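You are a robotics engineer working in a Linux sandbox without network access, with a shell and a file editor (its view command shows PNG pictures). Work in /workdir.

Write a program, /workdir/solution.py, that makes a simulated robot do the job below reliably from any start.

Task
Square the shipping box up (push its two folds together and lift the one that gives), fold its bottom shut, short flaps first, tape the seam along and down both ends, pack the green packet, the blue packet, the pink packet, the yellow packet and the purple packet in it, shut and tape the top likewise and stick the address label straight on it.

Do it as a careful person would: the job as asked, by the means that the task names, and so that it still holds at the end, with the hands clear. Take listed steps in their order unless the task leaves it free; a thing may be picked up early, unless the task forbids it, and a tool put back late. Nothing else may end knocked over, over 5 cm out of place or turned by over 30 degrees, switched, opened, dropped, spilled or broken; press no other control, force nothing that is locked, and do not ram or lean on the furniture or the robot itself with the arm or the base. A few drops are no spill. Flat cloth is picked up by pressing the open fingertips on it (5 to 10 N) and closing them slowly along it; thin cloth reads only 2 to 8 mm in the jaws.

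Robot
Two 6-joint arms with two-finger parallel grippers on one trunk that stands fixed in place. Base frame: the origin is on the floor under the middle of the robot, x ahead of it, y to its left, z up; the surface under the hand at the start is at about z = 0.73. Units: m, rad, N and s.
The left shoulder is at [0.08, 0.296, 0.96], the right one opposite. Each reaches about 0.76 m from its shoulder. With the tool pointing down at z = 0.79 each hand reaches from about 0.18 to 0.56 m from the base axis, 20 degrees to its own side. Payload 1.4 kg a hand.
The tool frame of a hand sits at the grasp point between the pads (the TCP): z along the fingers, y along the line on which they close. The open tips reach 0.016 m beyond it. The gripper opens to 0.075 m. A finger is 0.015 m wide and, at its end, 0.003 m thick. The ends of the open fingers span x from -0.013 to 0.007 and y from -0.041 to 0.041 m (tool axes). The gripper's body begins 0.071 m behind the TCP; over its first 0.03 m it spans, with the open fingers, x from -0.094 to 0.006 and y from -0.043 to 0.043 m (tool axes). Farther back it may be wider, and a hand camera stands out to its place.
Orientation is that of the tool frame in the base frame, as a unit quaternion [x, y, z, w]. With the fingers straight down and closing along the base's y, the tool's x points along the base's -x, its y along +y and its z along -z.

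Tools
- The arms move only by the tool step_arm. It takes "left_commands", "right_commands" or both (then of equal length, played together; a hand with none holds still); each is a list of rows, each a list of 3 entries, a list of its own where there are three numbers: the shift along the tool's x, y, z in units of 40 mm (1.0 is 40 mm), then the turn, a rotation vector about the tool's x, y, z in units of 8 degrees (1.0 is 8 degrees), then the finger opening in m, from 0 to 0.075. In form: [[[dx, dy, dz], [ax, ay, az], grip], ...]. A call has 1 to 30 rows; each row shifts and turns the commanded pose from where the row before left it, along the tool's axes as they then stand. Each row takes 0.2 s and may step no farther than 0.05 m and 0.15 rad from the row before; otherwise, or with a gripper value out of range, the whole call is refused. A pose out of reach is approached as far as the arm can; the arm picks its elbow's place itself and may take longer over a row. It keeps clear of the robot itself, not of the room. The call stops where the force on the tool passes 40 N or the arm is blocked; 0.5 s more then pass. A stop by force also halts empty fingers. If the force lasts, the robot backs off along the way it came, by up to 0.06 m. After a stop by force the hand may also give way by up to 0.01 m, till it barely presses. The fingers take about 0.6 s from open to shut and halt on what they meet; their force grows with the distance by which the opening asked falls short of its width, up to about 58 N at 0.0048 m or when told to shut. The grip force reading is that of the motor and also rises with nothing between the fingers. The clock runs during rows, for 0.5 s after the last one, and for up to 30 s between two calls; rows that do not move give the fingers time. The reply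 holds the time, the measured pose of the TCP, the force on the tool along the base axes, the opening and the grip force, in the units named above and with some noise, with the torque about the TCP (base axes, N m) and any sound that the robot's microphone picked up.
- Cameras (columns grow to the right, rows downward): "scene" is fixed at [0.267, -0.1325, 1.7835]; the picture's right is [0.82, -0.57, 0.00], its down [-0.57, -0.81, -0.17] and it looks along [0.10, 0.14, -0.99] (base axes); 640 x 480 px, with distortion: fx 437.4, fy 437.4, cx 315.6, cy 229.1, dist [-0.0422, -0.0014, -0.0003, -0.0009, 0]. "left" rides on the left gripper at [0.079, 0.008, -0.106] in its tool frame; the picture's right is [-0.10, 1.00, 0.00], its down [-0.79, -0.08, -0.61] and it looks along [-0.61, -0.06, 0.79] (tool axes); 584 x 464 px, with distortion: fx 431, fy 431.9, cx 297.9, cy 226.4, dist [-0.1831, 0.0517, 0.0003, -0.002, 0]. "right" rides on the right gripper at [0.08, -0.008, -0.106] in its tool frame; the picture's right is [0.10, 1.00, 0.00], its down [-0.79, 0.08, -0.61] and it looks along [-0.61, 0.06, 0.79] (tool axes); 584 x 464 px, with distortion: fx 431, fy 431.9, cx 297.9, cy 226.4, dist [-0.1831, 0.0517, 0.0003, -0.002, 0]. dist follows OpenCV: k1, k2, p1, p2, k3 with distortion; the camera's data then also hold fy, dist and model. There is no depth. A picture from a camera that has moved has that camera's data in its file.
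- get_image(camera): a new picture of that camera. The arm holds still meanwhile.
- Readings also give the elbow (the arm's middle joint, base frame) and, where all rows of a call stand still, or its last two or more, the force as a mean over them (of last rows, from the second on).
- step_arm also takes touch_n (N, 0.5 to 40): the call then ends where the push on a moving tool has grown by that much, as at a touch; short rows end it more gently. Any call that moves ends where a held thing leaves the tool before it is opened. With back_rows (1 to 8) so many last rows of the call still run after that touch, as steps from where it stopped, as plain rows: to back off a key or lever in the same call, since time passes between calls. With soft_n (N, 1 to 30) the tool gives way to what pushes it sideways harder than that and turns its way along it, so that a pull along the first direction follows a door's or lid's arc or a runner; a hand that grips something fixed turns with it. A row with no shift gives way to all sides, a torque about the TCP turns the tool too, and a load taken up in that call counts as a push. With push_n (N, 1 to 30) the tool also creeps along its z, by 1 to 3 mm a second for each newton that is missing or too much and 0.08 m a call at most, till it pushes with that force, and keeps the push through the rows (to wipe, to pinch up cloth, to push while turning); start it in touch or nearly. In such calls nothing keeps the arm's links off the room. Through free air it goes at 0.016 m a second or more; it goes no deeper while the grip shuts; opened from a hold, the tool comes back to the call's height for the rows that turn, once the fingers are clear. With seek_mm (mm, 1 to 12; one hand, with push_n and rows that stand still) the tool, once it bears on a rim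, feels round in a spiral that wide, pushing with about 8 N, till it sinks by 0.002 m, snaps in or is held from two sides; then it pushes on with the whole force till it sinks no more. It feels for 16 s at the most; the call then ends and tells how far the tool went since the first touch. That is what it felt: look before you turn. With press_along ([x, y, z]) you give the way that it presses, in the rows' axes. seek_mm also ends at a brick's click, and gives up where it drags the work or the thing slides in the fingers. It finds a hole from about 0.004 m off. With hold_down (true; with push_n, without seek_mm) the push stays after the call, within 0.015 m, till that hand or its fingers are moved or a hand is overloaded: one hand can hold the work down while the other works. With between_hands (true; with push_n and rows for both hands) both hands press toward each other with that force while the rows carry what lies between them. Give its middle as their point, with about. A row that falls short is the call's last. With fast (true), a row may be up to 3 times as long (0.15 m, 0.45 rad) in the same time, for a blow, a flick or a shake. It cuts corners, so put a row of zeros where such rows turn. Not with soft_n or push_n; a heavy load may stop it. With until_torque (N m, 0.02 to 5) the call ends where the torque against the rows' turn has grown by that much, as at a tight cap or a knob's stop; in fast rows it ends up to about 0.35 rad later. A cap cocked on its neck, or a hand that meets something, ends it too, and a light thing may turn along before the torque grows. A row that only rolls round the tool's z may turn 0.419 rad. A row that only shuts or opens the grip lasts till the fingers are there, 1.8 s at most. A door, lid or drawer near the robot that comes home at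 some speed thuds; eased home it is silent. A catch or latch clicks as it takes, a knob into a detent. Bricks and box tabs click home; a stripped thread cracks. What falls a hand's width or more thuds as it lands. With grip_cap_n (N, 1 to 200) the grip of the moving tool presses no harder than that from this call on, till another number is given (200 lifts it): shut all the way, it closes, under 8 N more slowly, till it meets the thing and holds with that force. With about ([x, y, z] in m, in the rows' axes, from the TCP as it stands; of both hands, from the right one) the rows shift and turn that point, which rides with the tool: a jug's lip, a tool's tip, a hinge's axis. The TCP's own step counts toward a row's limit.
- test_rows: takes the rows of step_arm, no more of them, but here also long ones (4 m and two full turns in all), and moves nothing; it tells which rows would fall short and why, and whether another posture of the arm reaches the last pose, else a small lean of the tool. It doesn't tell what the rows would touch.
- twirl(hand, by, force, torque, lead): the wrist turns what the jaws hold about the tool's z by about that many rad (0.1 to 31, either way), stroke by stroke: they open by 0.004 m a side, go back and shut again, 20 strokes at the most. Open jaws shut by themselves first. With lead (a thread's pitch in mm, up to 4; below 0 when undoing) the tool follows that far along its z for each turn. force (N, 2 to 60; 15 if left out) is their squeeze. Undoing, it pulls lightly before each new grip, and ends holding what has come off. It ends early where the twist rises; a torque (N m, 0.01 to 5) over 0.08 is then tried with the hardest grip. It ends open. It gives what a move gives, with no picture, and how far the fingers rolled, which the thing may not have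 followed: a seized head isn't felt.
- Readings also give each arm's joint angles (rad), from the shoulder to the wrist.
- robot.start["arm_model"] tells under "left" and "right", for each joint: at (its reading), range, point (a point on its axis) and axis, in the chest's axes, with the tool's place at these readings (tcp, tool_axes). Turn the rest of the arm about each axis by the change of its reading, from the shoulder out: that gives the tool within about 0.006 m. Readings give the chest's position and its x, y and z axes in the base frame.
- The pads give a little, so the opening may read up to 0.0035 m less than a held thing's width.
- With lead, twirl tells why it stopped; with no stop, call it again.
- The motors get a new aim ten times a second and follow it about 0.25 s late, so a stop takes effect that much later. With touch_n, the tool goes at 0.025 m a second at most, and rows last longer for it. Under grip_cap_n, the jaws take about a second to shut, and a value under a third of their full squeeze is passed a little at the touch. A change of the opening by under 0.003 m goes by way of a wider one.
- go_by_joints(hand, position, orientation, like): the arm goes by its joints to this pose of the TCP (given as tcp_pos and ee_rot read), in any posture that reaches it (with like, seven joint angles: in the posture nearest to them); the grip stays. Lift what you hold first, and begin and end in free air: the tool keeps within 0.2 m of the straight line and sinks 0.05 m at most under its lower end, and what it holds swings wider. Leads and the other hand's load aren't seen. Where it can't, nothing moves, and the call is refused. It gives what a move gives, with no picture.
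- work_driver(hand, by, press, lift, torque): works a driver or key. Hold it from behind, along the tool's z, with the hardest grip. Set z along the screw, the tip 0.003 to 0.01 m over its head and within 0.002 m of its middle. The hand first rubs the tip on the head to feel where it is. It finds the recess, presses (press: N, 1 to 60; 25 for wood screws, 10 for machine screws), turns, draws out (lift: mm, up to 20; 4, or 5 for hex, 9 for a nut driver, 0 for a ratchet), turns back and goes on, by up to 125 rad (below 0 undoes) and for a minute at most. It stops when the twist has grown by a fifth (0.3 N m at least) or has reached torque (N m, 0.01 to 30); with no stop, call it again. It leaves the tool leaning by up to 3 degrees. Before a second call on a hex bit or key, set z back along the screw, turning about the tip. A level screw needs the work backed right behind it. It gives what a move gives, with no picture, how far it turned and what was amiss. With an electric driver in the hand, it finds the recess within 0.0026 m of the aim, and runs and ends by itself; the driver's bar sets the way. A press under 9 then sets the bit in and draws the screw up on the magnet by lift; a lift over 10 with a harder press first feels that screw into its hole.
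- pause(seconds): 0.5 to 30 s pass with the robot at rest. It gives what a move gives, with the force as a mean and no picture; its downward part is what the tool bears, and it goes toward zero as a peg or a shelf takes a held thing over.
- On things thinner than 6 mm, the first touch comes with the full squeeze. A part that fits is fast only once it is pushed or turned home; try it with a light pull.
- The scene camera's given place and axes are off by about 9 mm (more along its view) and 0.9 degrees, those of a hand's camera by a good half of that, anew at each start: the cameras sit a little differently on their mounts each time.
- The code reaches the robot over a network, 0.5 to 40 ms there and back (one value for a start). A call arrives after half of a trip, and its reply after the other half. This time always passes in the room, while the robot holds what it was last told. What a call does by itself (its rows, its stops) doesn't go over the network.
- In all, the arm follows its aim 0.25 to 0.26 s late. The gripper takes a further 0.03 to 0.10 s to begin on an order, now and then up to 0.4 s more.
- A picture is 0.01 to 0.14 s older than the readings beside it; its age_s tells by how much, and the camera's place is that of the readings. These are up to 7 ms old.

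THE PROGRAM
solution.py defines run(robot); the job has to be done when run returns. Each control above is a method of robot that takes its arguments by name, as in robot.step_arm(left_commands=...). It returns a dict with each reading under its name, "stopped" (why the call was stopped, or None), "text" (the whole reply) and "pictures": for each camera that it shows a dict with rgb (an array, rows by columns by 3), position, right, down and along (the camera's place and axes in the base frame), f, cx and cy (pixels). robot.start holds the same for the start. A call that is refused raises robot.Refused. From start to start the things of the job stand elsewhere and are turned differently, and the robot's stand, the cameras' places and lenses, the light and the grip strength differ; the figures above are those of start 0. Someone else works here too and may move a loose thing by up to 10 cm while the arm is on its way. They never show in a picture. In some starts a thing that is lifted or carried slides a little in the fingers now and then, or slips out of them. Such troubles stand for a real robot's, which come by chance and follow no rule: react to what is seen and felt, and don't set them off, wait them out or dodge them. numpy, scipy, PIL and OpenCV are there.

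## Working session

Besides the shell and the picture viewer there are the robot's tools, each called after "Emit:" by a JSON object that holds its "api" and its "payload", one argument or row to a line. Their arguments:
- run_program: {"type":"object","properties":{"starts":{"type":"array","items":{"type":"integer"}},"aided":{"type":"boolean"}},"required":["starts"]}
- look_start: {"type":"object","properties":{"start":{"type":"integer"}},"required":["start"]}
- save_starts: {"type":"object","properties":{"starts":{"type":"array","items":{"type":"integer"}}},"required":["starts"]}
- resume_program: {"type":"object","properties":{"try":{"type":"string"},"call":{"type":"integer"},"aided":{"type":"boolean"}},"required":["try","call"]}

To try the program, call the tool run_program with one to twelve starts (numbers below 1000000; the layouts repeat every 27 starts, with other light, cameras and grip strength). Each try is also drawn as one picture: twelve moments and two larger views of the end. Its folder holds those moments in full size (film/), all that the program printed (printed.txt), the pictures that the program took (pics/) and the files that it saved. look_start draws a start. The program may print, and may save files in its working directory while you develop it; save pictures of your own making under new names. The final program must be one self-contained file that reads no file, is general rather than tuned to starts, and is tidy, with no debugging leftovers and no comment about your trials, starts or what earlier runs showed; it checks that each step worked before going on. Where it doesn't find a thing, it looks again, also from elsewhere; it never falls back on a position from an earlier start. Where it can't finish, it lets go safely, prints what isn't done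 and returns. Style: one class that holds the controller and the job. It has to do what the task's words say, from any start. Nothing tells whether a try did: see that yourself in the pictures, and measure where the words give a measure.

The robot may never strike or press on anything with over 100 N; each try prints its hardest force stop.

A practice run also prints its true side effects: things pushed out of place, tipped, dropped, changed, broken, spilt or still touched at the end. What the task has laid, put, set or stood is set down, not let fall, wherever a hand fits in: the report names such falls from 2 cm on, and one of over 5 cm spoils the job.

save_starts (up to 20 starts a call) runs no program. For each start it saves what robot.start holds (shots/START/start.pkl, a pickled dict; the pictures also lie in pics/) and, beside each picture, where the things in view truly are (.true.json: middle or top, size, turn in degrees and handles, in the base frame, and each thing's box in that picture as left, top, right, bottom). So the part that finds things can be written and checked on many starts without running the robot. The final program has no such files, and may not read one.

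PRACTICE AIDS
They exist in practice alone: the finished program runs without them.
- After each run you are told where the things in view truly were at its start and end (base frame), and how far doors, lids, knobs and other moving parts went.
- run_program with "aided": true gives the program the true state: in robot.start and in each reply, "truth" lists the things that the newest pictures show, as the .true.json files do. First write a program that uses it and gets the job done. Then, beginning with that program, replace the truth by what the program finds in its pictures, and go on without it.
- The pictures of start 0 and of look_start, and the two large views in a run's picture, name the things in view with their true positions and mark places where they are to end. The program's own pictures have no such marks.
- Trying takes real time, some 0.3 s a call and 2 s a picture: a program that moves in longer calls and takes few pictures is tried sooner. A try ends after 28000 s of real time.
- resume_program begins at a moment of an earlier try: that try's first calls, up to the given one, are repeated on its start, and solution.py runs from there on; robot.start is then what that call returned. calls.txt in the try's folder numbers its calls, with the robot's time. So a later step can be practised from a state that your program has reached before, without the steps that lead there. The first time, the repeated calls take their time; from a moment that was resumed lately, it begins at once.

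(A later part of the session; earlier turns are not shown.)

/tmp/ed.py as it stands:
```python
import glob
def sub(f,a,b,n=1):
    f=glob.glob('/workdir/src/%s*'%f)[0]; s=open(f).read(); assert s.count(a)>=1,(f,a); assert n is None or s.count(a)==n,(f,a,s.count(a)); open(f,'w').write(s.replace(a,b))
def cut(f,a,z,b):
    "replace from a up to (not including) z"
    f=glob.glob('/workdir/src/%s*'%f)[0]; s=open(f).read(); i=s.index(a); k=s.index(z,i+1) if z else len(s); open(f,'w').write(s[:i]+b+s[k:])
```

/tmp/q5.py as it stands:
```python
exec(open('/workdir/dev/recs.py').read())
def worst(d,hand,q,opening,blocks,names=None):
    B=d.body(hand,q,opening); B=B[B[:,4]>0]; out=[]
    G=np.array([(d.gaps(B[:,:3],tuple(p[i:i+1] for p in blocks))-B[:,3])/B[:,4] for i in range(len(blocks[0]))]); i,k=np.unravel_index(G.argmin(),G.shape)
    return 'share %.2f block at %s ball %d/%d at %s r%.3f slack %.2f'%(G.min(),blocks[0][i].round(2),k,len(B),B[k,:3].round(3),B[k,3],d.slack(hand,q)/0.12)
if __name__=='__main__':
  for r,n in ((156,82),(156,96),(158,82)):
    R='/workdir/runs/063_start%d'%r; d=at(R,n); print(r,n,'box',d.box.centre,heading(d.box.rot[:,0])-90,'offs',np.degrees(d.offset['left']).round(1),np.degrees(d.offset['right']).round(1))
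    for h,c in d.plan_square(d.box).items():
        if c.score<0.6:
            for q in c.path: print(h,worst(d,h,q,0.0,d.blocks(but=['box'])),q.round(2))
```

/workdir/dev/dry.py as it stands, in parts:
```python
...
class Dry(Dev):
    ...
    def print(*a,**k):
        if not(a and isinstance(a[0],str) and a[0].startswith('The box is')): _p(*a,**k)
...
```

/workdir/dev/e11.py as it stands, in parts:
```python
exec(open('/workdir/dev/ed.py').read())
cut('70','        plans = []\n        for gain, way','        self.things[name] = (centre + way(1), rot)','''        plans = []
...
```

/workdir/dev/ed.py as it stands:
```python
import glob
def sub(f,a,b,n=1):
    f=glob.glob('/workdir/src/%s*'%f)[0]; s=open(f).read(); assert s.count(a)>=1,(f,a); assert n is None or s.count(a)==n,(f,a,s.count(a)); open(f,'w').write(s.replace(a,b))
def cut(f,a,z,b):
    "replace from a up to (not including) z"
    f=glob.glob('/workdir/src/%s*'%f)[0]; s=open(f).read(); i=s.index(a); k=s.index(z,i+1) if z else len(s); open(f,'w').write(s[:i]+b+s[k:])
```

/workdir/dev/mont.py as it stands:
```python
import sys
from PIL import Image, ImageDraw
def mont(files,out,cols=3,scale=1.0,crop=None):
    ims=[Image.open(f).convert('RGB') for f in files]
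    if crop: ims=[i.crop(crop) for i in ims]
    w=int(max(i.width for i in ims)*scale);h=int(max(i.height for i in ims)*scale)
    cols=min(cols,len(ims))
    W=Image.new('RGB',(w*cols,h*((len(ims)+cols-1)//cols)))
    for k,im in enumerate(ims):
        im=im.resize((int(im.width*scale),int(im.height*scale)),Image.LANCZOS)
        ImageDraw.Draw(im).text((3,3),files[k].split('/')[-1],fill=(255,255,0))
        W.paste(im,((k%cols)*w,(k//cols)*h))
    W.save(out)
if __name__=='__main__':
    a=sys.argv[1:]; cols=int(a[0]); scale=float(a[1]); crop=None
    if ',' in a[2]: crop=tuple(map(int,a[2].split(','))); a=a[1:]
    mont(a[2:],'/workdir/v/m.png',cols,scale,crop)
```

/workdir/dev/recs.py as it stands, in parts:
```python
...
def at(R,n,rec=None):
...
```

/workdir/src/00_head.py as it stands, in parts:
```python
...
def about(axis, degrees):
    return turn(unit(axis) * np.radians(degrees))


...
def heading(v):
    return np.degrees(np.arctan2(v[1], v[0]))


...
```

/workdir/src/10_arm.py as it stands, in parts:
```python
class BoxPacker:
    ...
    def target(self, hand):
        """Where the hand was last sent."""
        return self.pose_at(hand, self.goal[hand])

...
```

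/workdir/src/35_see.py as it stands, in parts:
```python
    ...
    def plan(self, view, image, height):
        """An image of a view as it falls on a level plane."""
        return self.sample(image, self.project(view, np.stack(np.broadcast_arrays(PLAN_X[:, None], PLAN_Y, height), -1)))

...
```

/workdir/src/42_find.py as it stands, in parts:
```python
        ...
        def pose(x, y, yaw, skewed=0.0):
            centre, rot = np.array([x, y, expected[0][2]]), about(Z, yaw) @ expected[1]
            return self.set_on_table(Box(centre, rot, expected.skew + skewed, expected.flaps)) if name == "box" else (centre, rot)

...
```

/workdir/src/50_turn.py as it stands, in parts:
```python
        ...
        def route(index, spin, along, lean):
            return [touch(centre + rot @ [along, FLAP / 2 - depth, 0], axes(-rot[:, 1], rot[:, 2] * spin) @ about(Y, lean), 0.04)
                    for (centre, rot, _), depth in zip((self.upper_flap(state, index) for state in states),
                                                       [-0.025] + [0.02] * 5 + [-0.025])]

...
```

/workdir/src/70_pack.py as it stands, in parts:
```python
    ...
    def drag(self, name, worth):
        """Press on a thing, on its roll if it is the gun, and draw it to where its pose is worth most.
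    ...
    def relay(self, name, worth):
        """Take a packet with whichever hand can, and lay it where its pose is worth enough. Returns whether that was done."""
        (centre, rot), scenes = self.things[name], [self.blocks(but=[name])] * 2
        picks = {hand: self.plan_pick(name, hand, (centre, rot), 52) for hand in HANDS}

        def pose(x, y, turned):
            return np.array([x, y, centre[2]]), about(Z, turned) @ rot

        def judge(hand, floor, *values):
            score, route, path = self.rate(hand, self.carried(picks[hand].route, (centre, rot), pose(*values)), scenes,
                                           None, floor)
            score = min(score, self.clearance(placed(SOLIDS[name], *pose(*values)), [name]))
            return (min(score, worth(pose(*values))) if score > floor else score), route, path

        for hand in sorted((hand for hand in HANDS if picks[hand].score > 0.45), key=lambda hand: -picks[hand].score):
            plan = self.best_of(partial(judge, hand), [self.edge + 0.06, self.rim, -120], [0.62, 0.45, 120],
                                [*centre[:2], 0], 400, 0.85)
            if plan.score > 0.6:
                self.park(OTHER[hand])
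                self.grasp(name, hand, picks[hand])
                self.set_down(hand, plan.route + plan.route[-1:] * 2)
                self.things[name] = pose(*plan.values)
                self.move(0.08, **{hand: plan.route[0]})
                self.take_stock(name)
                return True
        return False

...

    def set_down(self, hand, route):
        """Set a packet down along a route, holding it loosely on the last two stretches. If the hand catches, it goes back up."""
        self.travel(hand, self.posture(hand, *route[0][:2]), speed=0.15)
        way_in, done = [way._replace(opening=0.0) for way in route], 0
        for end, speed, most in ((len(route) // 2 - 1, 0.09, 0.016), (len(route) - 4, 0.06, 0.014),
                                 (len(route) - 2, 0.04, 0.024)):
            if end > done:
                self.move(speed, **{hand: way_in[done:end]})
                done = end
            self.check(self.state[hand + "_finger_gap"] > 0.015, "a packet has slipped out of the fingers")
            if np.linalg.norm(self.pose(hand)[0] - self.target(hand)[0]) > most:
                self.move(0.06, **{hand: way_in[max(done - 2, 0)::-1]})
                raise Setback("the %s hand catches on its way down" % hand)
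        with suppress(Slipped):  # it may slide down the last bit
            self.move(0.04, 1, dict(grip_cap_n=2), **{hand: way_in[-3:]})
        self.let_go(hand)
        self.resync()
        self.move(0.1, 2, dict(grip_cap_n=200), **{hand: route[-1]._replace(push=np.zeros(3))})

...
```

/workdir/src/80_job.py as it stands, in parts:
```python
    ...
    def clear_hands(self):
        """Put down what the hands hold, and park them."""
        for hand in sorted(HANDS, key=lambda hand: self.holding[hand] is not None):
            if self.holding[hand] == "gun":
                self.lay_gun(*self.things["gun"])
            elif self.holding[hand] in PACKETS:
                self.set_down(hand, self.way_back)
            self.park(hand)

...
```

```bash
cd /workdir && cat src/20_move.py; sed -n '/def joints/,$p' src/10_arm.py | grep -v '^\s*$' | head -120
```

```text
    # ---------------------------------------------------------------- motion

    def wrench_map(self, hand, q):
        """Joint torques per force and torque at the TCP, and the wrench that bears the hand's load."""
        tcp, rot, points, spins = self.forward(hand, q + self.offset[hand])
        mass, centre = self.load[hand] or (0.0, np.zeros(3))
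        weight = 9.81 * mass * Z
        return np.hstack([cross(spins, tcp - points), spins]), np.r_[weight, cross(rot @ centre, weight)]

    def effort(self, hand, arm=np.zeros(3)):
        """The force with which the hand pushes, so far from the TCP, from how far its joints trail their aim."""
        q = self.joints(hand)
        jac, load = self.wrench_map(hand, q)
        torque = STIFFNESS * (self.aim[hand] - q - 0.7 * self.lead[hand]) - jac @ load
        trust = 1 / (STIFFNESS * FRICTION)
        return np.linalg.lstsq((jac[:, :3] + jac[:, 3:] @ skew(arm)) * trust[:, None], torque * trust, rcond=None)[0]

    def bear_down(self, hand, way, force):
        """The waypoint with the fingertips pressing down with a force, or with as much of it as the arm can keep up."""
        jac = self.wrench_map(hand, self.inverse(hand, *way[:2]))[0][:, :3]
        push = -Z * min(force, 0.08 / np.linalg.norm(jac.T @ (jac[:, 2] / STIFFNESS)))
        return way._replace(push=np.r_[push, cross(way.rot[:, 2] * 0.015, push)])

    def strain(self, hand, push):
        """How far the joints' aim has to lie beyond their goal, for their friction, the load and a push."""
        jac, load = self.wrench_map(hand, self.goal[hand])
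        strain = self.lead[hand] + jac @ (push + load) / STIFFNESS
        return strain * min(1.0, MOST_STRAIN / (np.linalg.norm(jac[:, 3:].T @ strain) + 1e-9))

    def row(self, hand, q, opening, push):
        """The next row of commands for a hand, toward joint readings."""
        self.lead[hand] = np.clip(self.lead[hand] + 4 * (q - self.goal[hand]), -FRICTION, FRICTION)
        self.goal[hand], self.grip[hand], self.push[hand] = q, opening, push
        place, rot = self.forward(hand, self.aim[hand])[:2]
        aim = np.clip(q + self.strain(hand, push), self.low + 0.02, self.high - 0.02)
        while True:
            new_place, new_rot = self.forward(hand, aim)[:2]
            shift, twist = rot.T @ (new_place - place), turn_of(rot.T @ new_rot)
            if np.linalg.norm(shift) < 0.049 and np.linalg.norm(twist) < 0.148:
                break
            aim = aim + 0.15 * (self.aim[hand] - aim)
        self.aim[hand] = aim
        self.trail[hand].append((aim, q, self.lead[hand], push))
        return [(shift / 0.04).tolist(), (np.degrees(twist) / 8).tolist(), float(opening)]

    def seems_blocked(self, hand, share=1.0):
        """Whether the robot would take a resting arm, with a share of its push, for blocked: far off its aim, at little force."""
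        q, strain = self.goal[hand], self.strain(hand, self.push[hand] * share)
        force = np.linalg.lstsq(self.wrench_map(hand, q)[0], STIFFNESS * strain, rcond=None)[0][:3]
        lag = np.linalg.norm(self.forward(hand, q + strain)[0] - self.target(hand)[0])
        return lag > MOST_LAG[0] + MOST_LAG[1] * np.linalg.norm(force)

    def settling_row(self, hand):
        """A last row, so that an arm doesn't seem blocked: the motors take a load over from the friction, or a push is eased."""
        if self.seems_blocked(hand) and self.load[hand]:
            jac, load = self.wrench_map(hand, self.goal[hand])
            self.lead[hand] = 0.8 * FRICTION * np.sign(jac @ load)
        share = next((share for share in np.linspace(1, 0.5, 11) if not self.seems_blocked(hand, share)), 0.5)
        return self.row(hand, self.goal[hand], self.grip[hand], self.push[hand] * share)

    def send(self, tracks, **options):
        """Play tracks (hand -> a row each of joints, opening and push)."""
        count = max(len(track) for track in tracks.values())
        for first in range(0, count, 29):
            self.trail = {hand: [(self.aim[hand], self.goal[hand], self.lead[hand], self.push[hand])] for hand in tracks}
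            rows = {hand: [self.row(hand, *track[min(i, len(track) - 1)]) for i in range(first, min(count, first + 29))]
                    for hand, track in tracks.items()}
            if any(self.seems_blocked(hand) for hand in tracks):
                rows = {hand: rows[hand] + [self.settling_row(hand)] for hand in tracks}
            self.state = self.robot.step_arm(**{hand + "_commands": rows[hand] for hand in tracks}, **options)
            self.sounds += (self.state.get("heard") or "").replace(",", " ").split()
            if self.state["stopped"]:
                self.heed_stop(self.state["stopped"])
            else:
                self.heed_shortfall()

    def heed_shortfall(self):
        """A row that the robot can't finish ends the call, and leaves the aims as far as they have got."""
        short = re.search(r"(left|right) hand out of reach.*?row (\d+):.*?short by ([\d.]+)", self.state["text"])
        if not short:
            return
        for hand, trail in self.trail.items():
            before, after = trail[int(short[2]) - 1:][:2]
            step = np.linalg.norm(self.forward(hand, after[0])[0] - self.forward(hand, before[0])[0])
            share = 1 - min(1.0, float(short[3]) / (step + 1e-6)) * (hand == short[1])
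            between = (a + (b - a) * share for a, b in zip(before, after))
            self.aim[hand], self.goal[hand], self.lead[hand], self.push[hand] = between
            self.adrift.add(hand)
        raise Halted("a pose is out of reach")

    def heed_stop(self, stop):
        """A stop takes the strain off both arms. An arm that only sags under its load may be taken for blocked; it goes on."""
        moved = list(self.trail)
        near = "blocked" in stop and all(np.linalg.norm(self.pose(hand)[0] - self.target(hand)[0]) < 0.045 for hand in moved)
        sagging = near and all(self.load[hand] and not self.push[hand].any() for hand in moved)
        for hand in HANDS:
            jac, load = self.wrench_map(hand, self.joints(hand))
            self.goal[hand], self.aim[hand] = self.joints(hand), self.joints(hand) + jac @ load / STIFFNESS
            self.lead[hand], self.push[hand] = np.zeros(6), np.zeros(6)
            self.adrift.add(hand)
        if "left the tool" in stop:
            self.lose(max(moved, key=lambda hand: hand + " hand" in stop))
            raise Slipped(stop)
        if not sagging:
            raise (Halted if near else Setback)(stop)
        self.resync()

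    def resync(self):
        """After a stop the robot's aim is known only roughly. Set it anew, and take up the hold on the flaps again."""
        for hand in sorted(hand for hand in self.adrift if not self.push[hand].any()):
            place, rot = self.forward(hand, self.aim[hand])[:2]
            back = np.array(self.state["chest axes"]).T @ self.base[0].T
            place = self.state["chest position"] + back @ (place - self.base[1])
            with suppress(self.robot.Refused):
                self.state = self.robot.go_by_joints(hand=hand, position=place.tolist(),
                                                     orientation=Rotation.from_matrix(back @ rot).as_quat().tolist(),
                                                     like=self.state[hand + "_joint angles"])
                if not self.state["stopped"]:
                    self.adrift.discard(hand)
        if self.hold_down and not self.push["right"].any():
            self.move(0.06, right=self.hold_down)

    @staticmethod
    def rows_between(a, b, speed):
        """How many rows it takes from one pose to another."""
        return max(np.linalg.norm(b[0] - a[0]) / min(0.042, speed * 0.2),
                   np.linalg.norm(turn_of(a[1].T @ b[1])) / min(0.13, speed * 0.8 + 0.03))

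    def swing(self, speed=0.2, **paths):
        """Go through joint readings, or lists of them, on straight lines in joint space."""
        self.resync()
        tracks = {}
        for hand, path in paths.items():
            here, rows = self.goal[hand], []
            for there in np.reshape(path, (-1, 6)):
                shares = np.linspace(0, 1, 13)
                poses = [self.forward(hand, here + (there - here) * share) for share in shares]
                clock = np.cumsum([0] + [self.rows_between(a, b, speed) + 1e-6 for a, b in zip(poses, poses[1:])])
                rows += [here + (there - here) * np.interp(t, clock, shares)
                         for t in np.linspace(0, clock[-1], int(clock[-1]) + 2)[1:]]
                rows.append(there)
                here = there
            tracks[hand] = [(q, self.grip[hand], np.zeros(6)) for q in rows[:-1]]
        self.send(tracks)

    def move(self, speed=0.1, wait=0, options=None, **routes):
        """Move one hand or both on straight lines through a waypoint or a list of them."""
        routes = {hand: route if isinstance(route, list) else [route] for hand, route in routes.items()}
        here = {hand: Way(*self.target(hand), self.grip[hand], self.push[hand]) for hand in routes}
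        tracks = {hand: [] for hand in routes}
        for k in range(max(len(route) for route in routes.values())):
            there, count = {}, 1
            for hand, route in routes.items():
                way = Way(*route[min(k, len(route) - 1)])
                there[hand] = way._replace(opening=here[hand].opening if way.opening is None else way.opening,
                                           push=np.r_[way.push, np.zeros(3)][:6])
                count = max(count, self.rows_between(here[hand], way, speed),
                            np.linalg.norm((there[hand].push - here[hand].push)[:3]) / (1 + 10 * speed))
            for hand in routes:
                a, b = here[hand], there[hand]
                twist = turn_of(a.rot.T @ b.rot)
                tracks[hand] += [(self.posture(hand, a.place + (b.place - a.place) * share, a.rot @ turn(twist * share)),
                                  b.opening, a.push + (b.push - a.push) * share)
                                 for share in np.linspace(0, 1, int(np.ceil(count)) + 1)[1:]]
            here = there
        self.send({hand: track + track[-1:] * wait for hand, track in tracks.items()}, **(options or {}))

    def fingers(self, wait=3, options=None, **openings):
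        self.send({hand: [(self.goal[hand], opening, self.push[hand])] * wait for hand, opening in openings.items()},
                  **(options or {}))

    def move_both(self, speed, steps):
        self.move(speed, **{hand: [step[hand] for step in steps] for hand in HANDS})

    def back_off(self, hand):
        """Let a hand stop pushing and draw back a little: along its fingers, if it can, and upward."""
        place, rot = self.target(hand)
        shifts = [shift for shift in (Z * 0.015 - rot[:, 2] * 0.022, Z * 0.02)
                  if self.slack(hand, self.inverse(hand, place + shift, rot)) > 0.03]
        self.move(0.07, **{hand: [Way(place + shift, rot) for shift in [0 * Z] + shifts[:1]]})

    def free_hands(self):
        return HANDS[:1] if self.hold_down else HANDS

    def tips(self, hand):
        place, rot = self.pose(hand)
        return place + rot[:, 2] * 0.015

    def let_go(self, hand):
        """Note that a hand carries nothing any more."""
        self.holding[hand], self.load[hand], self.cargo[hand] = None, None, np.zeros((0, 5))

    def lose(self, hand):
        """Note that what a hand carried lies somewhere under it."""
        name = self.holding[hand]
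        if name in self.things:
            centre, rot = self.gun_pose() if name == "gun" else (self.tips(hand), self.things[name][1])
            self.things[name] = np.r_[centre[:2], HEIGHTS[name]], about(Z, heading(rot[:, 0]))
            self.lost.add(name)
        self.let_go(hand)
    def joints(self, hand):
        return np.array(self.state[hand + "_joint angles"])[JOINTS]
    def pose(self, hand):
        """Where the hand truly is."""
        return self.pose_at(hand, self.joints(hand))
    def target(self, hand):
        """Where the hand was last sent."""
        return self.pose_at(hand, self.goal[hand])
    def inverse(self, hand, place, rot, least_bend=-np.inf):
        """Elbow-up joint readings for a pose; they leave their range the more, the farther it is out of reach."""
        side, (chest, origin) = SIDE[hand], self.base
        wrist = (place - rot @ WRIST_TO_TCP - origin) @ chest - ARM_ROOT * [1, side, 1]
        yaw = np.arctan2(wrist[..., 1], wrist[..., 0])
        tool = spun(2, -yaw) @ chest.T @ rot
        pitch = np.arctan2(-tool[..., 2, 2], tool[..., 0, 2]) + np.pi / 2
        out = np.hypot(wrist[..., 0], wrist[..., 1]) - SHOULDER - LINKS[2, 2] * np.sin(pitch)
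        up = wrist[..., 2] - LINKS[2, 2] * np.cos(pitch)
        upper, fore = np.linalg.norm(LINKS[:2], axis=1)
        stretch = (out ** 2 + up ** 2 - upper ** 2 - fore ** 2) / (2 * upper * fore)
        bend = np.maximum(np.arccos(np.clip(stretch, -1, 1)) - np.maximum(stretch - 1, 0), least_bend)
        shoulder = np.arctan2(out, up) - np.arctan2(fore * np.sin(bend), upper + fore * np.cos(bend))
        elbow = bend - np.arctan2(LINKS[1, 0], LINKS[1, 2])
        q = np.stack([-side * yaw, shoulder, elbow, pitch - shoulder - elbow, np.arccos(np.clip(-side * tool[..., 1, 2], -1, 1)),
                      -side * np.arctan2(tool[..., 1, 0], tool[..., 1, 1])], -1)
        return q - self.offset[hand] - self.sag(hand, q)
    def slack(self, hand, q):
        """How far the joints are from their nearest end. The more a wrist is bent in, the sooner a stretched arm shakes."""
        return np.minimum(q - self.low - np.eye(6)[2] * 1.7 * max(0.0, self.offset[hand][3]), self.high - q).min()
    def posture(self, hand, place, rot):
        """Joint readings for a pose, or for one close to it if it is just out of reach."""
        q = np.clip(self.inverse(hand, place, rot, 0.26 + self.offset[hand][2]), self.low + 0.03, self.high - 0.03)
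        self.check(self.rows_between(self.pose_at(hand, q), (place, rot), 0.06) < 1, "a pose is out of the %s arm's reach" % hand)
        return q
```

```bash
cd /workdir && awk '/STEP 6/{f=1} /STEP 7/{f=0} f' runs/066_start210/log.txt | sed 's/T box[^g]*skew [0-9 -]*/T /' | grep -v "T $" | cut -c1-190 | tail -50; grep -h "in hand" runs/066_start2{01,10}/log.txt | grep -v set_down | wc -l; grep -A1 -h "  grasp " runs/066_start201/log.txt runs/064*/log.txt | grep "in hand" | sed 's/T box[^g]*skew [0-9 -]*/T /' | grep -o "[a-z]* in hand.*tilt [0-9]*" | head -60 | column -c 200
```

```text
#256 SETBACK stopped in row 5 (left hand): the held thing left the tool; the commanded pose is now the measured one heed_stop < send < move < set_down < fetch < pack
#256 RECOVER True False
#257   recover 657.6 |l [0.304 0.155 0.965] e[-0. -1.  1.] 0.1d F[-0.  0.  0.] g48.4/0 |r [ 0.258 -0.392  1.067] e[0. 0. 0.] 0.1d F[-0. -0.  0.] g20.1/0  
#258   back_off 659.0 |l [0.299 0.163 1.007] e[ 1. -1.  8.] 1.3d F[ 1. -1. -1.] g48.4/0  
#259   travel 659.8 |l [0.298 0.163 1.006] e[ 1. -0.  7.] 1.2d F[ 0. -1. -1.] g48.4/0  
#260   travel 660.5 |r [ 0.258 -0.392  1.067] e[0. 0. 0.] 0.1d F[-0. -0.  0.] g20.1/0  
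#261   travel 664.1 |l [0.244 0.404 1.068] e[-2. -0.  3.] 0.6d F[ 0.  1. -1.] g48.4/0  
#262   travel 664.9 |r [ 0.262 -0.393  1.069] e[ 1. -0. -0.] 0.2d F[-0.  0.  0.] g20.1/0  
#263     see box 1 0.0 SURE merit 2.01 seen 1.00 off [0. 0. 0.] err [-2.  3. -0.] rot[-0. -0.  0.] skew 90/88
#263     see blue 1 0.0 no merit -0.19 seen 0.74 off [9. 9. 0.] err [-13.  -4. -30.] 11
#263     see blue 1 0.01 no merit 0.58 seen 0.77 off [10. 35.  0.] err [-12.  23. -30.] 11
#263     see blue 1 0.5 no merit 0.76 seen 0.76 off [10. 24.  0.] err [-11.  11. -30.] -20
#263     see blue 1 0.5 no merit 1.15 seen 0.77 off [13. 29.  0.] err [ -9.  16. -19.] -19
#263     see blue 1 0.5 no merit 1.22 seen 1.00 off [21. 14.  0.] err [-1.  1. -4.] -24
#263       T gr[ 1. 48. 16.] 1/0 bl[ 1. -8. 38.] 89/90
#264     see blue 1 0.0 no merit -0.13 seen 0.74 off [7. 8. 0.] err [-14.  -5. -30.] 11
#264     see blue 1 0.01 no merit 0.51 seen 0.77 off [ 9. 34.  0.] err [-13.  21. -30.] 11
#264     see blue 1 0.5 no merit 0.81 seen 0.76 off [10. 24.  0.] err [-11.  11. -30.] -20
#264     see blue 1 0.5 no merit 1.15 seen 0.77 off [13. 29.  0.] err [ -9.  16. -19.] -19
#264     see blue 1 0.5 no merit 1.18 seen 1.00 off [21. 14.  0.] err [-1.  1. -4.] -25
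#264     see box 1 0.0 SURE merit 2.08 seen 1.00 off [-0.  0.  0.] err [-2.  3. -0.] rot[-0. -0.  0.] skew 90/88
#265     see blue 1 0.0 no merit -0.14 seen 0.74 off [6. 7. 0.] err [-16.  -6. -30.] 11
#265     see blue 1 0.01 no merit 0.49 seen 0.77 off [ 9. 34.  0.] err [-12.  21. -30.] 11
#265     see blue 1 0.5 no merit 0.81 seen 0.76 off [10. 24.  0.] err [-11.  11. -30.] -20
#265     see blue 1 0.5 no merit 1.06 seen 0.77 off [13. 29.  0.] err [ -9.  16. -19.] -18
#265     see blue 1 0.5 no merit 1.21 seen 1.00 off [21. 14.  0.] err [-1.  1. -4.] -24
#265     see box 1 0.0 SURE merit 2.03 seen 1.00 off [-0.  0.  0.] err [-2.  3. -0.] rot[-0. -0.  0.] skew 90/88
#265     see gun 1 0.0 SURE merit 2.45 seen 0.44 off [-6. -2.  0.] 
#267   travel 676.3 |l [0.226 0.136 0.989] e[-1.  2. -2.] 0.8d F[-0. -0.  1.] g48.4/0  
#269     see blue 2 0.0 no merit -0.11 seen 0.74 off [ 6. 13.  0.] err [-15.   1. -30.] 14
#269     see blue 2 0.01 no merit 0.39 seen 0.96 off [29. 16.  0.] err [  7.   3. -30.] 9
#269     see blue 2 0.5 no merit 0.56 seen 0.80 off [61. 15.  0.] err [ 40.   2. -30.] -21
#269     see blue 2 0.5 no merit 0.78 seen 0.77 off [52.  4.  0.] err [ 31.  -9. -19.] -16
#269     see blue 2 0.5 no merit 1.10 seen 0.95 off [21. 13.  0.] err [-1.  1. -4.] -22
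#269     see box 1 0.0 SURE merit 2.02 seen 1.00 off [-0.  0.  0.] err [-2.  3. -0.] rot[ 0. -0.  0.] skew 90/88
#269     see gun 1 0.0 SURE merit 2.54 seen 0.44 off [-6. -2.  0.] 
#271   travel 687.3 |l [0.247 0.404 1.067] e[ 0. -0.  2.] 0.5d F[-0.  0.  0.] g48.4/0  
#272   travel 694.9 |r [0.276 0.129 0.923] e[-1. -1. -0.] 0.2d F[-0. -0.  0.] g20.1/0  
#274     see blue 2 0.0 no merit 0.13 seen 0.70 off [10.  9.  0.] err [-12.  -4. -30.] 8
#274     see blue 2 0.01 no merit 0.90 seen 0.80 off [10. 32.  0.] err [-12.  19. -30.] 7
#274     see blue 2 0.5 no merit 1.42 seen 0.81 off [11. 24.  0.] err [-11.  11. -30.] -23
#274     see blue 2 0.5 SURE merit 1.77 seen 0.75 off [13. 27.  0.] err [ -8.  14. -19.] -19
#274     see blue 2 0.5 SURE merit 1.62 seen 1.00 off [20. 13.  0.] err [-2.  0. -4.] -22
#274     see box 1 0.0 SURE merit 2.16 seen 0.79 off [-1.  0.  0.] err [-3.  3. -0.] rot[ 0. -0. -0.] skew 90/88
#274       T gr[ 1. 48. 16.] 1/0 bl[ 1. -8. 38.] 89/90
#275     see box 1 0.0 SURE merit 2.22 seen 0.64 off [-1. -0.  0.] err [-3.  2. -0.] rot[ 0. -0. -0.] skew 90/88
#275       T gr[ 0. 48. 16.] 1/0 bl[ 1. -8. 38.] 89/90
#276     see blue 1 0.5 no merit 0.00 seen 0.00 off [ 420. -138.    0.] err [ 412. -124.  -30.] -38
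#276     see blue 1 0.5 no merit 0.00 seen 0.00 off [414. -93.   0.] err [406. -79. -19.] 16
#276     see blue 1 0.5 no merit 0.00 seen 0.00 off [381. -54.   0.] err [373. -40.  -4.] -8
53bash: column: command not found
```

```bash
cd /workdir && awk '/STEP 6/{f=1} /SETBACK/{if(f)exit} f' runs/066_start210/log.txt | sed 's/T box[^g]*skew [0-9 -]*/T /' | grep -v "T $" | cut -c1-190 | tail -22; grep -A1 -h "  grasp " runs/066_start201/log.txt runs/064*/log.txt | grep -o "[a-z]* in hand.*tilt [0-9]*" | sed 's/in hand//; s/yaw.*tilt/t/' | paste - - - - - | head -30
```

```text
#245 STEP 6 packing the blue packet t=622 cpu=191
#246     see box 1 0.0 SURE merit 2.22 seen 1.00 off [-0. -0.  0.] err [-2.  2. -0.] rot[-0. -0.  0.] skew 90/88
#246     see gun 1 0.0 SURE merit 2.67 seen 0.45 off [-5. -2.  0.] 
#246       T gr[ 1. 48. 16.] 1/0
#246 PLACE blue left held 0 0.82 [  0.858  24.334  -1.275  -0.001   0.005 -28.237  18.161   6.873  -0.017  -0.014]
#246 PLACE blue right held 0 -0.64 [ 10.978 -16.415  -1.502   0.001   0.012  33.014  16.873  -6.289  -0.042   0.016]
#246 PLACE blue left held 9 0.78 [ -0.63  -25.904   0.168  -0.002   0.005 -18.472 -25.097  -8.197  -0.022   0.01 ]
#246 APPROACH grasp blue left 0.83 [  8.52 -15.48  -6.52]
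#247   travel 641.6 |l [0.547 0.25  0.802] e[-5.  0. -4.] 0.2d F[-2.  0.  1.] g73.6/0  
#250     see blue 2 0.0 SURE merit 2.09 seen 0.97 off [ 1. -1.  0.] err [ 1. -0.  0.] -1
#250     see box 1 0.0 SURE merit 2.30 seen 0.84 off [-2. -0.  0.] err [-4.  2. -0.] rot[0. 0. 1.] skew 90/88
#251   grasp 644.8 |l [0.55  0.248 0.758] e[-3. -1. -3.] 0.4d F[-0.  0.  0.] g73.6/0  
#252   grasp 646.8 |l [0.55  0.248 0.755] e[-3. -1. -6.] 0.6d F[-0.  0.  1.] g56.8/18  
#253   grasp 647.9 |l [0.55  0.246 0.801] e[-2. -2. -5.] 0.5d F[-1.  0.  2.] g56.8/18  
#253       T blue in hand [ 0. -0. 12.] yaw 168 tilt 1
#254   travel 653.7 |l [0.296 0.156 0.999] e[-5.  2. -5.] 1.1d F[ 1. -1. -1.] g56.1/20  
#255     see box 1 0.0 SURE merit 2.44 seen 0.39 off [-1.  0.  0.] err [-3.  2. -0.] rot[ 0. -0.  1.] skew 90/88
#256   set_down 655.9 |l [0.305 0.156 0.965] e[-18.   1.  46.] 7.2d F[ 26. -30. -46.] g40.1/0 stopped in row 5 (left hand): the held thing left the tool; the commanded pose is now the measur
#256       T blue in hand [-62.  55. 173.] yaw 43 tilt 92 gr[ 1. 48. 16.] 1/0 bl[ 2. -8. 38.] -32/92
green  [ 4.  1. 15.] t 5	blue  [-3. -1.  9.] t 2	pink  [ 4. -0.  6.] t 2	yellow  [ 0. -1.  9.] t 2	yellow  [-2. -1. 11.] t 0
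green  [ 0. -1. 16.] t 1	blue  [-5.  1. 12.] t 1	pink  [-8.  2. 13.] t 1	yellow  [ 2. -0. 12.] t 0	purple  [-2. -0.  9.] t 0
green  [ 1.  1. 15.] t 1	blue  [ 2.  0. 11.] t 1	pink  [-0. -0.  9.] t 0	yellow  [-3. -0. 12.] t 180	purple  [ 8.  2. 19.] t 0
green  [ 5. -1. 16.] t 0	blue  [ 4.  1. 15.] t 1	pink  [ 2. -3. 11.] t 0	yellow  [-0.  1. 13.] t 0	purple  [1. 2. 8.] t 0
green  [-4.  1. 13.] t 1	blue  [-4.  2. 10.] t 1	pink  [ 1. -2. 13.] t 1	yellow  [-3.  1. 11.] t 0	purple  [-3.  0. 13.] t 0
green  [ 5. -1. 16.] t 0	blue  [-2.  2. 13.] t 0	pink  [12. -4. 12.] t 1	yellow  [ -7. -12.  -6.] t 2	purple  [-5.  0. 11.] t 1
green  [-3. -0.  9.] t 1	blue  [-3. -1. 12.] t 1	pink  [-2.  2. 11.] t 0	yellow  [1. 1. 8.] t 0	purple  [-2.  1. 10.] t 0
green  [ 3.  1. 15.] t 2	blue  [-2.  1. 15.] t 0	green  [ 5. -1. 11.] t 1	blue  [8. 2. 6.] t 1	pink  [-3.  1.  6.] t 0
yellow  [-3. -3. 19.] t 12	purple  [-2.  1. 11.] t 0	green  [-1.  6. 24.] t 1	blue  [-7. 10. 12.] t 0	pink  [-5.  8. 17.] t 0
yellow  [-4.  8. 11.] t 0	purple  [-2.  0.  9.] t 0	green  [2. 3. 8.] t 0	blue  [-1.  4. 13.] t 0	pink  [ 1. -3.  8.] t 1
yellow  [ 1. -4. 11.] t 1	purple  [-5. -2. 12.] t 0	green  [2. 1. 9.] t 0	blue  [-0. -2.  9.] t 1	pink  [-5. 14. 11.] t 0
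yellow  [ -5. -17.  16.] t 0	green  [-2.  0. 18.] t 2	blue  [ 4.  2. 11.] t 1	pink  [ 5.  2. 14.] t 1	yellow  [-1. -1. 11.] t 1
```

View /workdir/runs/065_start210/film.png

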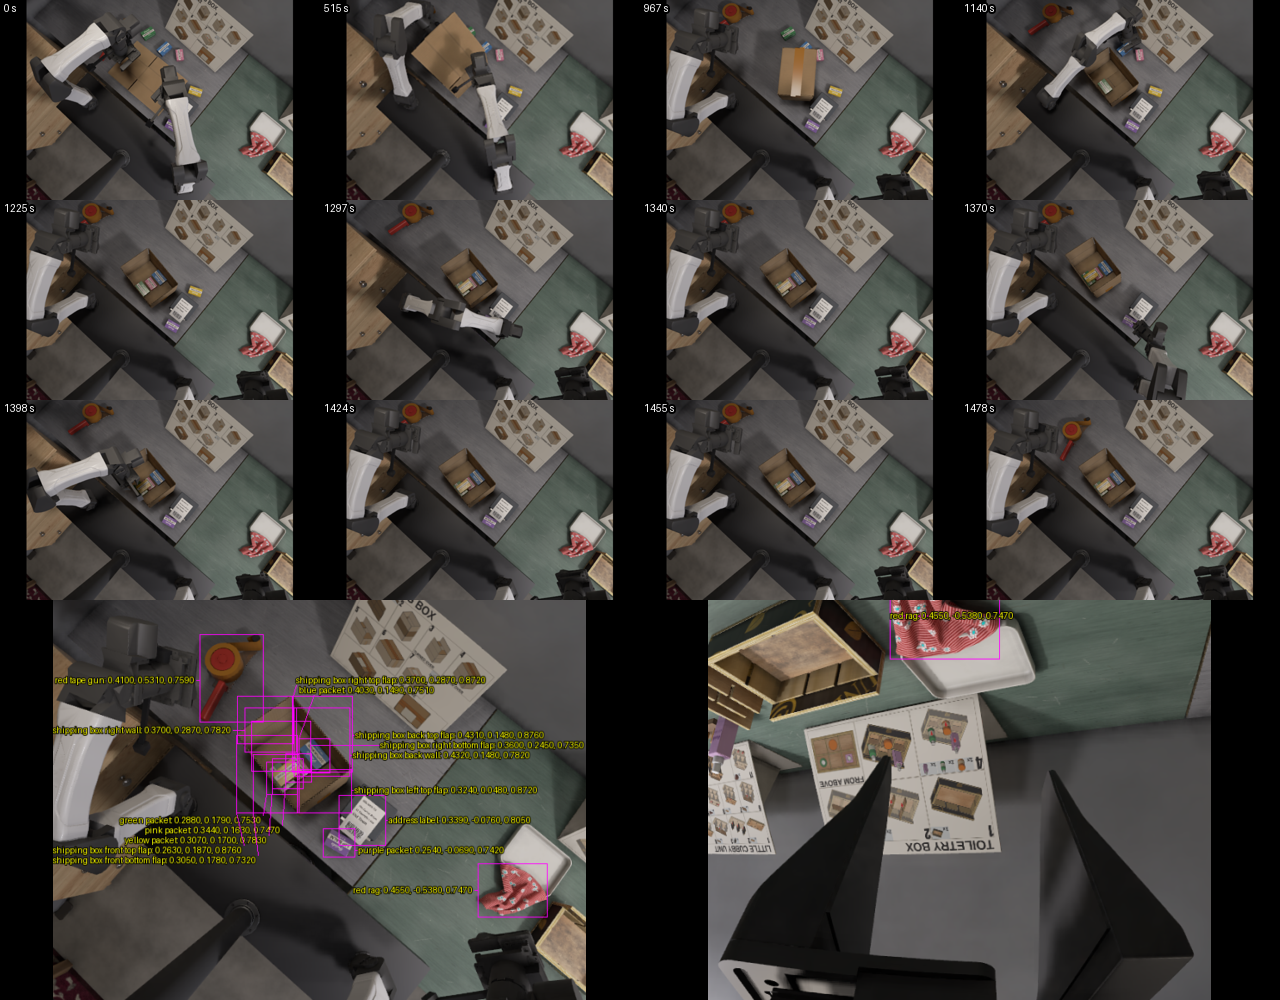

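```bash
cd /workdir && cat /tmp/r7.py; awk '/STEP 9/{f=1} /STEP 10/{f=0} f' runs/064_start156/log.txt | grep -E "STEP|DRAG|APPROACH|SETBACK|PLACE|SPOT" | cut -c1-170; awk '/packing|s step_arm|get_image/' runs/065_start210/calls.txt | tail -75 | awk '{printf "%s %s %s| ", $1,$2,substr($4,1,4)}'; grep -h -B1 -A1 "  grasp " runs/06[0-6]*/log.txt | grep -o "g[0-9.]*/\(1[6-9]\|2[0-9]\)" | sort | uniq -c | sort -k2 | awk '{printf "%s×%s ", $2,$1}'
```

```text
exec(open('/tmp/q5.py').read().split("if __name__")[0])
import time
for R,n,name in (('/workdir/runs/064_start186',413,'purple'),('/workdir/runs/064_start186',599,'purple'),('/workdir/runs/064_start172',291,'pink'),('/workdir/runs/064_start172',421,'pink')):
    d=at(R,n); d.misses=Counter({name:int(n==421)}); d.drags=Counter(); d.least_room=0
    for f in ('park','grasp','set_down','move','take_stock','steer'): setattr(d,f,lambda *a,**k:None)
    d.approach=lambda name,**c: print('   approach',{h:(round(p.score,2),p.values.round(2)) for h,p in c.items()})
    d.draw_past_box=lambda *a: print('   past box')
    t=time.time()
    try:
        h,pick,place=d.choose_pick(name); print(R[-3:],n,h,round(pick.score,2),pick.values.round(0),round(place.score,2),'%.0fs'%(time.time()-t))
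    except Setback as e: print(e)
#333 STEP 9 packing the purple packet t=916 cpu=384
#334 PLACE purple left held 0 -0.85 [15.505 -2.311 -0.003 -0.002  0.006 43.757 35.987 -4.663 -0.003 -0.04 ]
#334 PLACE purple right held 0 0.38 [-12.884  -4.481  -0.9    -0.002   0.014 -48.    -26.288   5.2    -0.015  -0.04 ]
#334 APPROACH drag purple right 1.12 [ -0.    -0.   -14.52  72.71   0.    28.17]
#334 SETBACK no free way for the right arm find_way < travel < approach < approach < drag < drag < choose_pick < pack
#338 PLACE purple left held 0 -0.76 [ 10.768  -3.278   0.121   0.006   0.002  35.784 -28.558  -0.194  -0.05   -0.04 ]
#338 PLACE purple right held 0 0.40 [-12.364  -2.716   0.199  -0.      0.014 -18.727 -32.031  -6.853  -0.034  -0.04 ]
#338 APPROACH drag purple right 1.00 [-0.01  0.   -4.4  73.53  3.17 33.1 ]
#347 DRAGGED True purple [ 0.234 -0.091] [ 0.254 -0.012]
#347 DRAGGED False purple [ 0.254 -0.012] [ 0.254 -0.012]
#347 APPROACH steer box left 1.00 [0. 0.]
#357 APPROACH drag purple right 1.21 [ -0.    -0.   -24.41  70.82  11.15  22.81]
#375 DRAGGED True purple [ 0.254 -0.012] [0.268 0.061]
#375 APPROACH drag purple right 1.12 [ 0.01 -0.01 -0.24 96.55 19.91 28.81]
#384 DRAGGED True purple [0.268 0.061] [0.481 0.071]
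#384 APPROACH steer box left 1.00 [0. 0.]
#394 PLACE purple right held -12 0.43 [-15.163  -3.61   -0.015  -0.004   0.013 -47.039  -0.352 -10.55   -0.06   -0.036]
#394 APPROACH grasp purple right 0.93 [-11.53   1.81   2.23]
520 1332.1 get_| 521 1335.8 step| 522 1335.8 get_| 523 1337.9 step| 524 1338.7 step| 525 1339.5 step| 526 1339.5 get_| 527 1347.9 step| 528 1347.9 get_| 529 1350.0 step| 530 1351.7 step| 531 1354.1 step| 532 1355.4 step| 533 1356.6 step| 534 1356.6 get_| 535 1359.8 step| 536 1359.8 get_| 537 1370.3 step| 538 1370.3 get_| 540 1371.4 get_| 541 1374.2 step| 542 1379.9 step| 543 1380.0 get_| 544 1385.2 step| 545 1385.3 get_| 546 1389.6 step| 547 1389.6 get_| 548 1391.4 step| 549 1393.1 step| 550 1395.5 step| 551 1397.0 step| 552 1398.3 step| 553 1398.3 get_| 554 1402.3 step| 555 1402.3 get_| 556 1404.7 step| 557 1405.5 step| 558 1406.3 step| 559 1406.3 get_| 560 1414.3 step| 561 1415.1 step| 562 1415.9 step| 563 1415.9 get_| 564 1422.4 step| 565 1423.2 step| 566 1424.0 step| 567 1424.0 get_| 568 1431.7 step| 569 1432.5 step| 570 1433.3 step| 571 1433.3 get_| 572 1442.0 step| 573 1442.8 step| 574 1443.6 step| 575 1443.7 get_| 576 1452.4 step| 577 1453.2 step| 578 1454.0 step| 579 1454.0 get_| 580 1454.6 get_| 581 1458.3 step| 582 1458.4 get_| 584 1459.5 get_| 585 1461.7 step| 586 1463.5 step| 587 1465.4 step| 588 1467.8 step| 589 1469.3 step| 590 1470.9 step| 591 1471.8 step| 592 1473.4 step| 593 1474.9 step| 594 1475.0 get_| 595 1477.7 step| 596 1477.8 get_| g0.0/20×1 g0.0/29×1 g0.1/18×1 g32.0/20×1 g42.8/18×2 g42.9/17×1 g42.9/18×1 g42.9/19×3 g42.9/20×5 g43.0/18×2 g43.0/19×2 g43.1/18×2 g43.1/19×5 g43.1/21×2 g43.2/18×2 g43.2/19×1 g43.2/20×1 g43.3/18×6 g43.3/19×2 g43.4/19×3 g43.5/19×4 g43.5/20×1 g43.8/17×1 g43.8/18×1 g43.8/20×2 g44.0/17×1 g44.0/18×1 g44.4/17×1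 g44.4/18×1 g44.5/17×1 g44.5/18×1 g44.8/18×1 g45.0/19×5 g45.0/20×2 g45.1/17×4 g45.1/18×9 g45.1/19×2 g45.1/20×1 g45.2/17×1 g45.2/18×3 g45.3/18×3 g45.3/19×1 g45.5/17×2 g45.6/18×1 g45.7/18×2 g45.8/18×2 g45.9/18×1 g46.0/20×1 g46.1/19×2 g46.3/17×1 g46.3/18×3 g46.5/19×1 g46.5/20×2 g46.6/19×2 g47.1/18×1 g47.1/19×3 g47.8/17×1 g47.8/20×2 g47.8/21×1 g47.9/19×1 g47.9/20×1 g48.0/17×1 g48.0/18×1 g48.3/20×2 g48.5/19×1 g48.5/20×1 g48.5/21×1 g48.7/20×2 g48.8/18×2 g48.8/19×1 g48.8/20×3 g48.9/17×3 g48.9/18×3 g48.9/19×2 g48.9/20×2 g49.0/17×1 g49.0/18×3 g49.0/19×2 g49.0/21×2 g49.1/18×4 g49.2/19×4 g49.4/19×2 g49.5/18×4 g49.5/19×2 g49.7/17×2 g49.7/19×2 g49.7/21×3 g49.7/22×1 g49.8/21×2 g49.9/20×1 g49.9/21×1 g49.9/22×3 g49.9/23×1 g50.0/18×2 g50.0/19×3 g50.0/20×2 g50.0/21×1 g50.1/17×2 g50.1/18×2 g50.1/20×2 g50.2/19×1 g50.2/20×1 g50.3/20×2 g50.4/18×1 g50.4/19×1 g50.5/20×2 g50.6/19×1 g50.6/20×2 g50.6/21×1 g50.6/22×1 g50.6/23×1 g50.7/19×6 g50.7/20×2 g50.7/21×2 g50.7/22×2 g50.8/17×1 g50.8/18×1 g50.8/20×2 g50.9/17×2 g50.9/18×2 g50.9/19×1 g51.0/20×2 g51.1/17×1 g51.1/18×3 g51.2/20×1 g51.3/17×4 g51.3/18×4 g51.3/19×1 g51.4/18×2 g51.4/20×2 g51.5/17×1 g51.5/18×4 g51.5/20×1 g51.6/18×1 g51.6/19×1 g51.7/22×1 g51.8/20×2 g52.0/18×1 g52.1/18×1 g52.1/20×1 g52.2/22×1 g52.3/17×1 g52.3/18×4 g52.3/19×2 g52.4/21×1 g52.4/22×1 g52.6/18×1 g52.7/18×1 g52.8/17×1 g52.9/19×2 g52.9/20×1 g53.0/18×1 g53.0/20×1 g53.0/21×1 g53.1/18×2 g53.1/21×2 g53.3/17×1 g53.3/18×4 g53.3/20×1 g53.4/17×1 g53.4/18×1 g53.4/19×1 g53.7/17×1 g54.1/20×1 g54.2/18×1 g54.5/20×1 g54.7/19×1 g54.8/19×1 g55.1/19×1 g55.2/19×1 g55.3/18×2 g55.8/18×1 g56.0/20×1 g56.8/18×2 
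```

```bash
cd /workdir && cat > /tmp/p2.py <<'E'
exec(open('/workdir/dev/ed.py').read())
sub('70','''    def set_down(self, hand, route):
        """Set a packet down along a route, holding it loosely on the last two stretches. If the hand catches, it goes back up."""''',
'''    def set_down(self, hand, route, sag=0.0):
        """Set a packet down along a route, holding it loosely on the last two stretches. If the hand catches, it goes back up.

        A hand that leans far sags under the packet, so it may be allowed to stray by so much more.
        """''')
sub('70',"self.target(hand)[0]) > most:","self.target(hand)[0]) > most + sag:")
sub('70',"self.set_down(hand, plan.route + plan.route[-1:] * 2)","self.set_down(hand, plan.route + plan.route[-1:] * 2, 0.03)")
sub('80',"self.set_down(hand, self.way_back)","self.set_down(hand, self.way_back, 0.03)")
E
python3 /tmp/p2.py; cat > /tmp/t2.py <<'E'
exec(open('/tmp/q5.py').read().split("if __name__")[0])
import time
d=at('/workdir/runs/064_start156',334); d.misses=Counter(); d.drags=Counter(); d.least_room=0
print(d.edge,d.rim,d.things['purple'][0],heading(d.things['purple'][1][:,0]),d.things['label'][0],d.box.centre)
for f in ('park','grasp','set_down','move','take_stock','steer'): setattr(d,f,lambda *a,**k:None)
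d.approach=lambda name,**c: print('   approach',{h:(round(p.score,2),p.values.round(2)) for h,p in c.items()})
_ch=d.choose
def ch(hand,*a,**k):
    r=_ch(hand,*a,**k)
    if k.get('tries')==500: print('     ',hand,round(r.score,2),r.values.round(2),((r.route[-1].place-r.route[0].place)*1000).round(0))
    return r
d.choose=ch
worth=lambda pose:-15*np.linalg.norm(pose[0][:2]-[0.5,0.05])
c,R=d.things['purple']; box=d.box
for yaw in (0,-12):
  for aside in (0,0.1):
    d.box=box._replace(centre=box.centre+[0,aside,0]); d.things['purple']=(np.array([0.243,-0.062,c[2]]),about(Z,yaw)@R); t=time.time()
    print('yaw',yaw,'aside',aside); d.drag('purple',worth); print(time.time()-t)
E
python3 /tmp/t2.py; sed -n '/def worst/,/^if __name/p' /tmp/q5.py | head -20; python3 dev/mont.py 3 2.0 $(ls runs/065_start210/pics/*scene.png | tail -16 | head -1) 2>&1 | tail -1; ls runs/065_start210/pics/*png | tail -30 | xargs -n1 basename | tr '\n' ' '
```

```text
0.2 -0.11120670998985097 [ 0.234 -0.091  0.742] -77.81983880842093 [ 0.328 -0.069  0.805] [0.337 0.164 0.782]
yaw 0 aside 0
      left 0.22 [  0.02  -0.01  -5.03 -81.16   4.22   0.  ] [ 7. 38.  0.]
      right 0.92 [-0.01 -0.   -5.71 75.04 13.89 26.33] [ 6. 36. -1.]
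   approach {'right': (np.float64(1.17), array([-0.01, -0.  , -5.71, 75.04, 13.89, 26.33]))}
#334 DRAGGED True purple [ 0.243 -0.062] [ 0.25  -0.023]
1.3078536987304688
yaw 0 aside 0.1
      left 0.96 [ -0.     0.    13.82 -73.19  20.04  20.1 ] [ 7. 39. -0.]
      right 0.81 [ -0.01  -0.   -38.12  85.81  44.44   0.  ] [ 8. 50.  4.]
   approach {'left': (np.float64(1.21), array([ -0.  ,   0.  ,  13.82, -73.19,  20.04,  20.1 ]))}
#334 DRAGGED True purple [ 0.243 -0.062] [ 0.25  -0.023]
1.2522058486938477
yaw -12 aside 0
      left 0.23 [  0.    -0.    52.53 -25.98   8.42   8.35] [ 7. 39.  0.]
      right 0.86 [  0.02   0.   -43.69  41.81   9.7   16.12] [ 6. 38. -0.]
   approach {'right': (np.float64(1.11), array([  0.02,   0.  , -43.69,  41.81,   9.7 ,  16.12]))}
#334 DRAGGED True purple [ 0.243 -0.062] [ 0.25  -0.023]
1.2568647861480713
yaw -12 aside 0.1
      left 0.23 [  0.    -0.   -27.53 -92.26  15.14   0.  ] [130. 105.   1.]
      right 0.99 [  0.    -0.   -10.94  76.66  18.89  21.64] [130. 109.  -0.]
   approach {'right': (np.float64(1.24), array([  0.  ,  -0.  , -10.94,  76.66,  18.89,  21.64]))}
#334 DRAGGED True purple [ 0.243 -0.062] [0.373 0.047]
1.24139404296875
def worst(d,hand,q,opening,blocks,names=None):
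    B=d.body(hand,q,opening); B=B[B[:,4]>0]; out=[]
    G=np.array([(d.gaps(B[:,:3],tuple(p[i:i+1] for p in blocks))-B[:,3])/B[:,4] for i in range(len(blocks[0]))]); i,k=np.unravel_index(G.argmin(),G.shape)
    return 'share %.2f block at %s ball %d/%d at %s r%.3f slack %.2f'%(G.min(),blocks[0][i].round(2),k,len(B),B[k,:3].round(3),B[k,3],d.slack(hand,q)/0.12)
if __name__=='__main__':
533_scene.png 535_scene.png 537_scene.png 543_scene.png 545_scene.png 547_scene.png 553_scene.png 555_scene.png 559_scene.png 561_scene.png 567_scene.png 569_scene.png 571_scene.png 573_right.png 576_scene.png 578_scene.png 580_scene.png 586_scene.png 588_scene.png 592_scene.png 596_scene.png 600_scene.png 604_scene.png 608_scene.png 612_scene.png 613_scene.png 615_scene.png 617_left.png 627_scene.png 629_scene.png 
```

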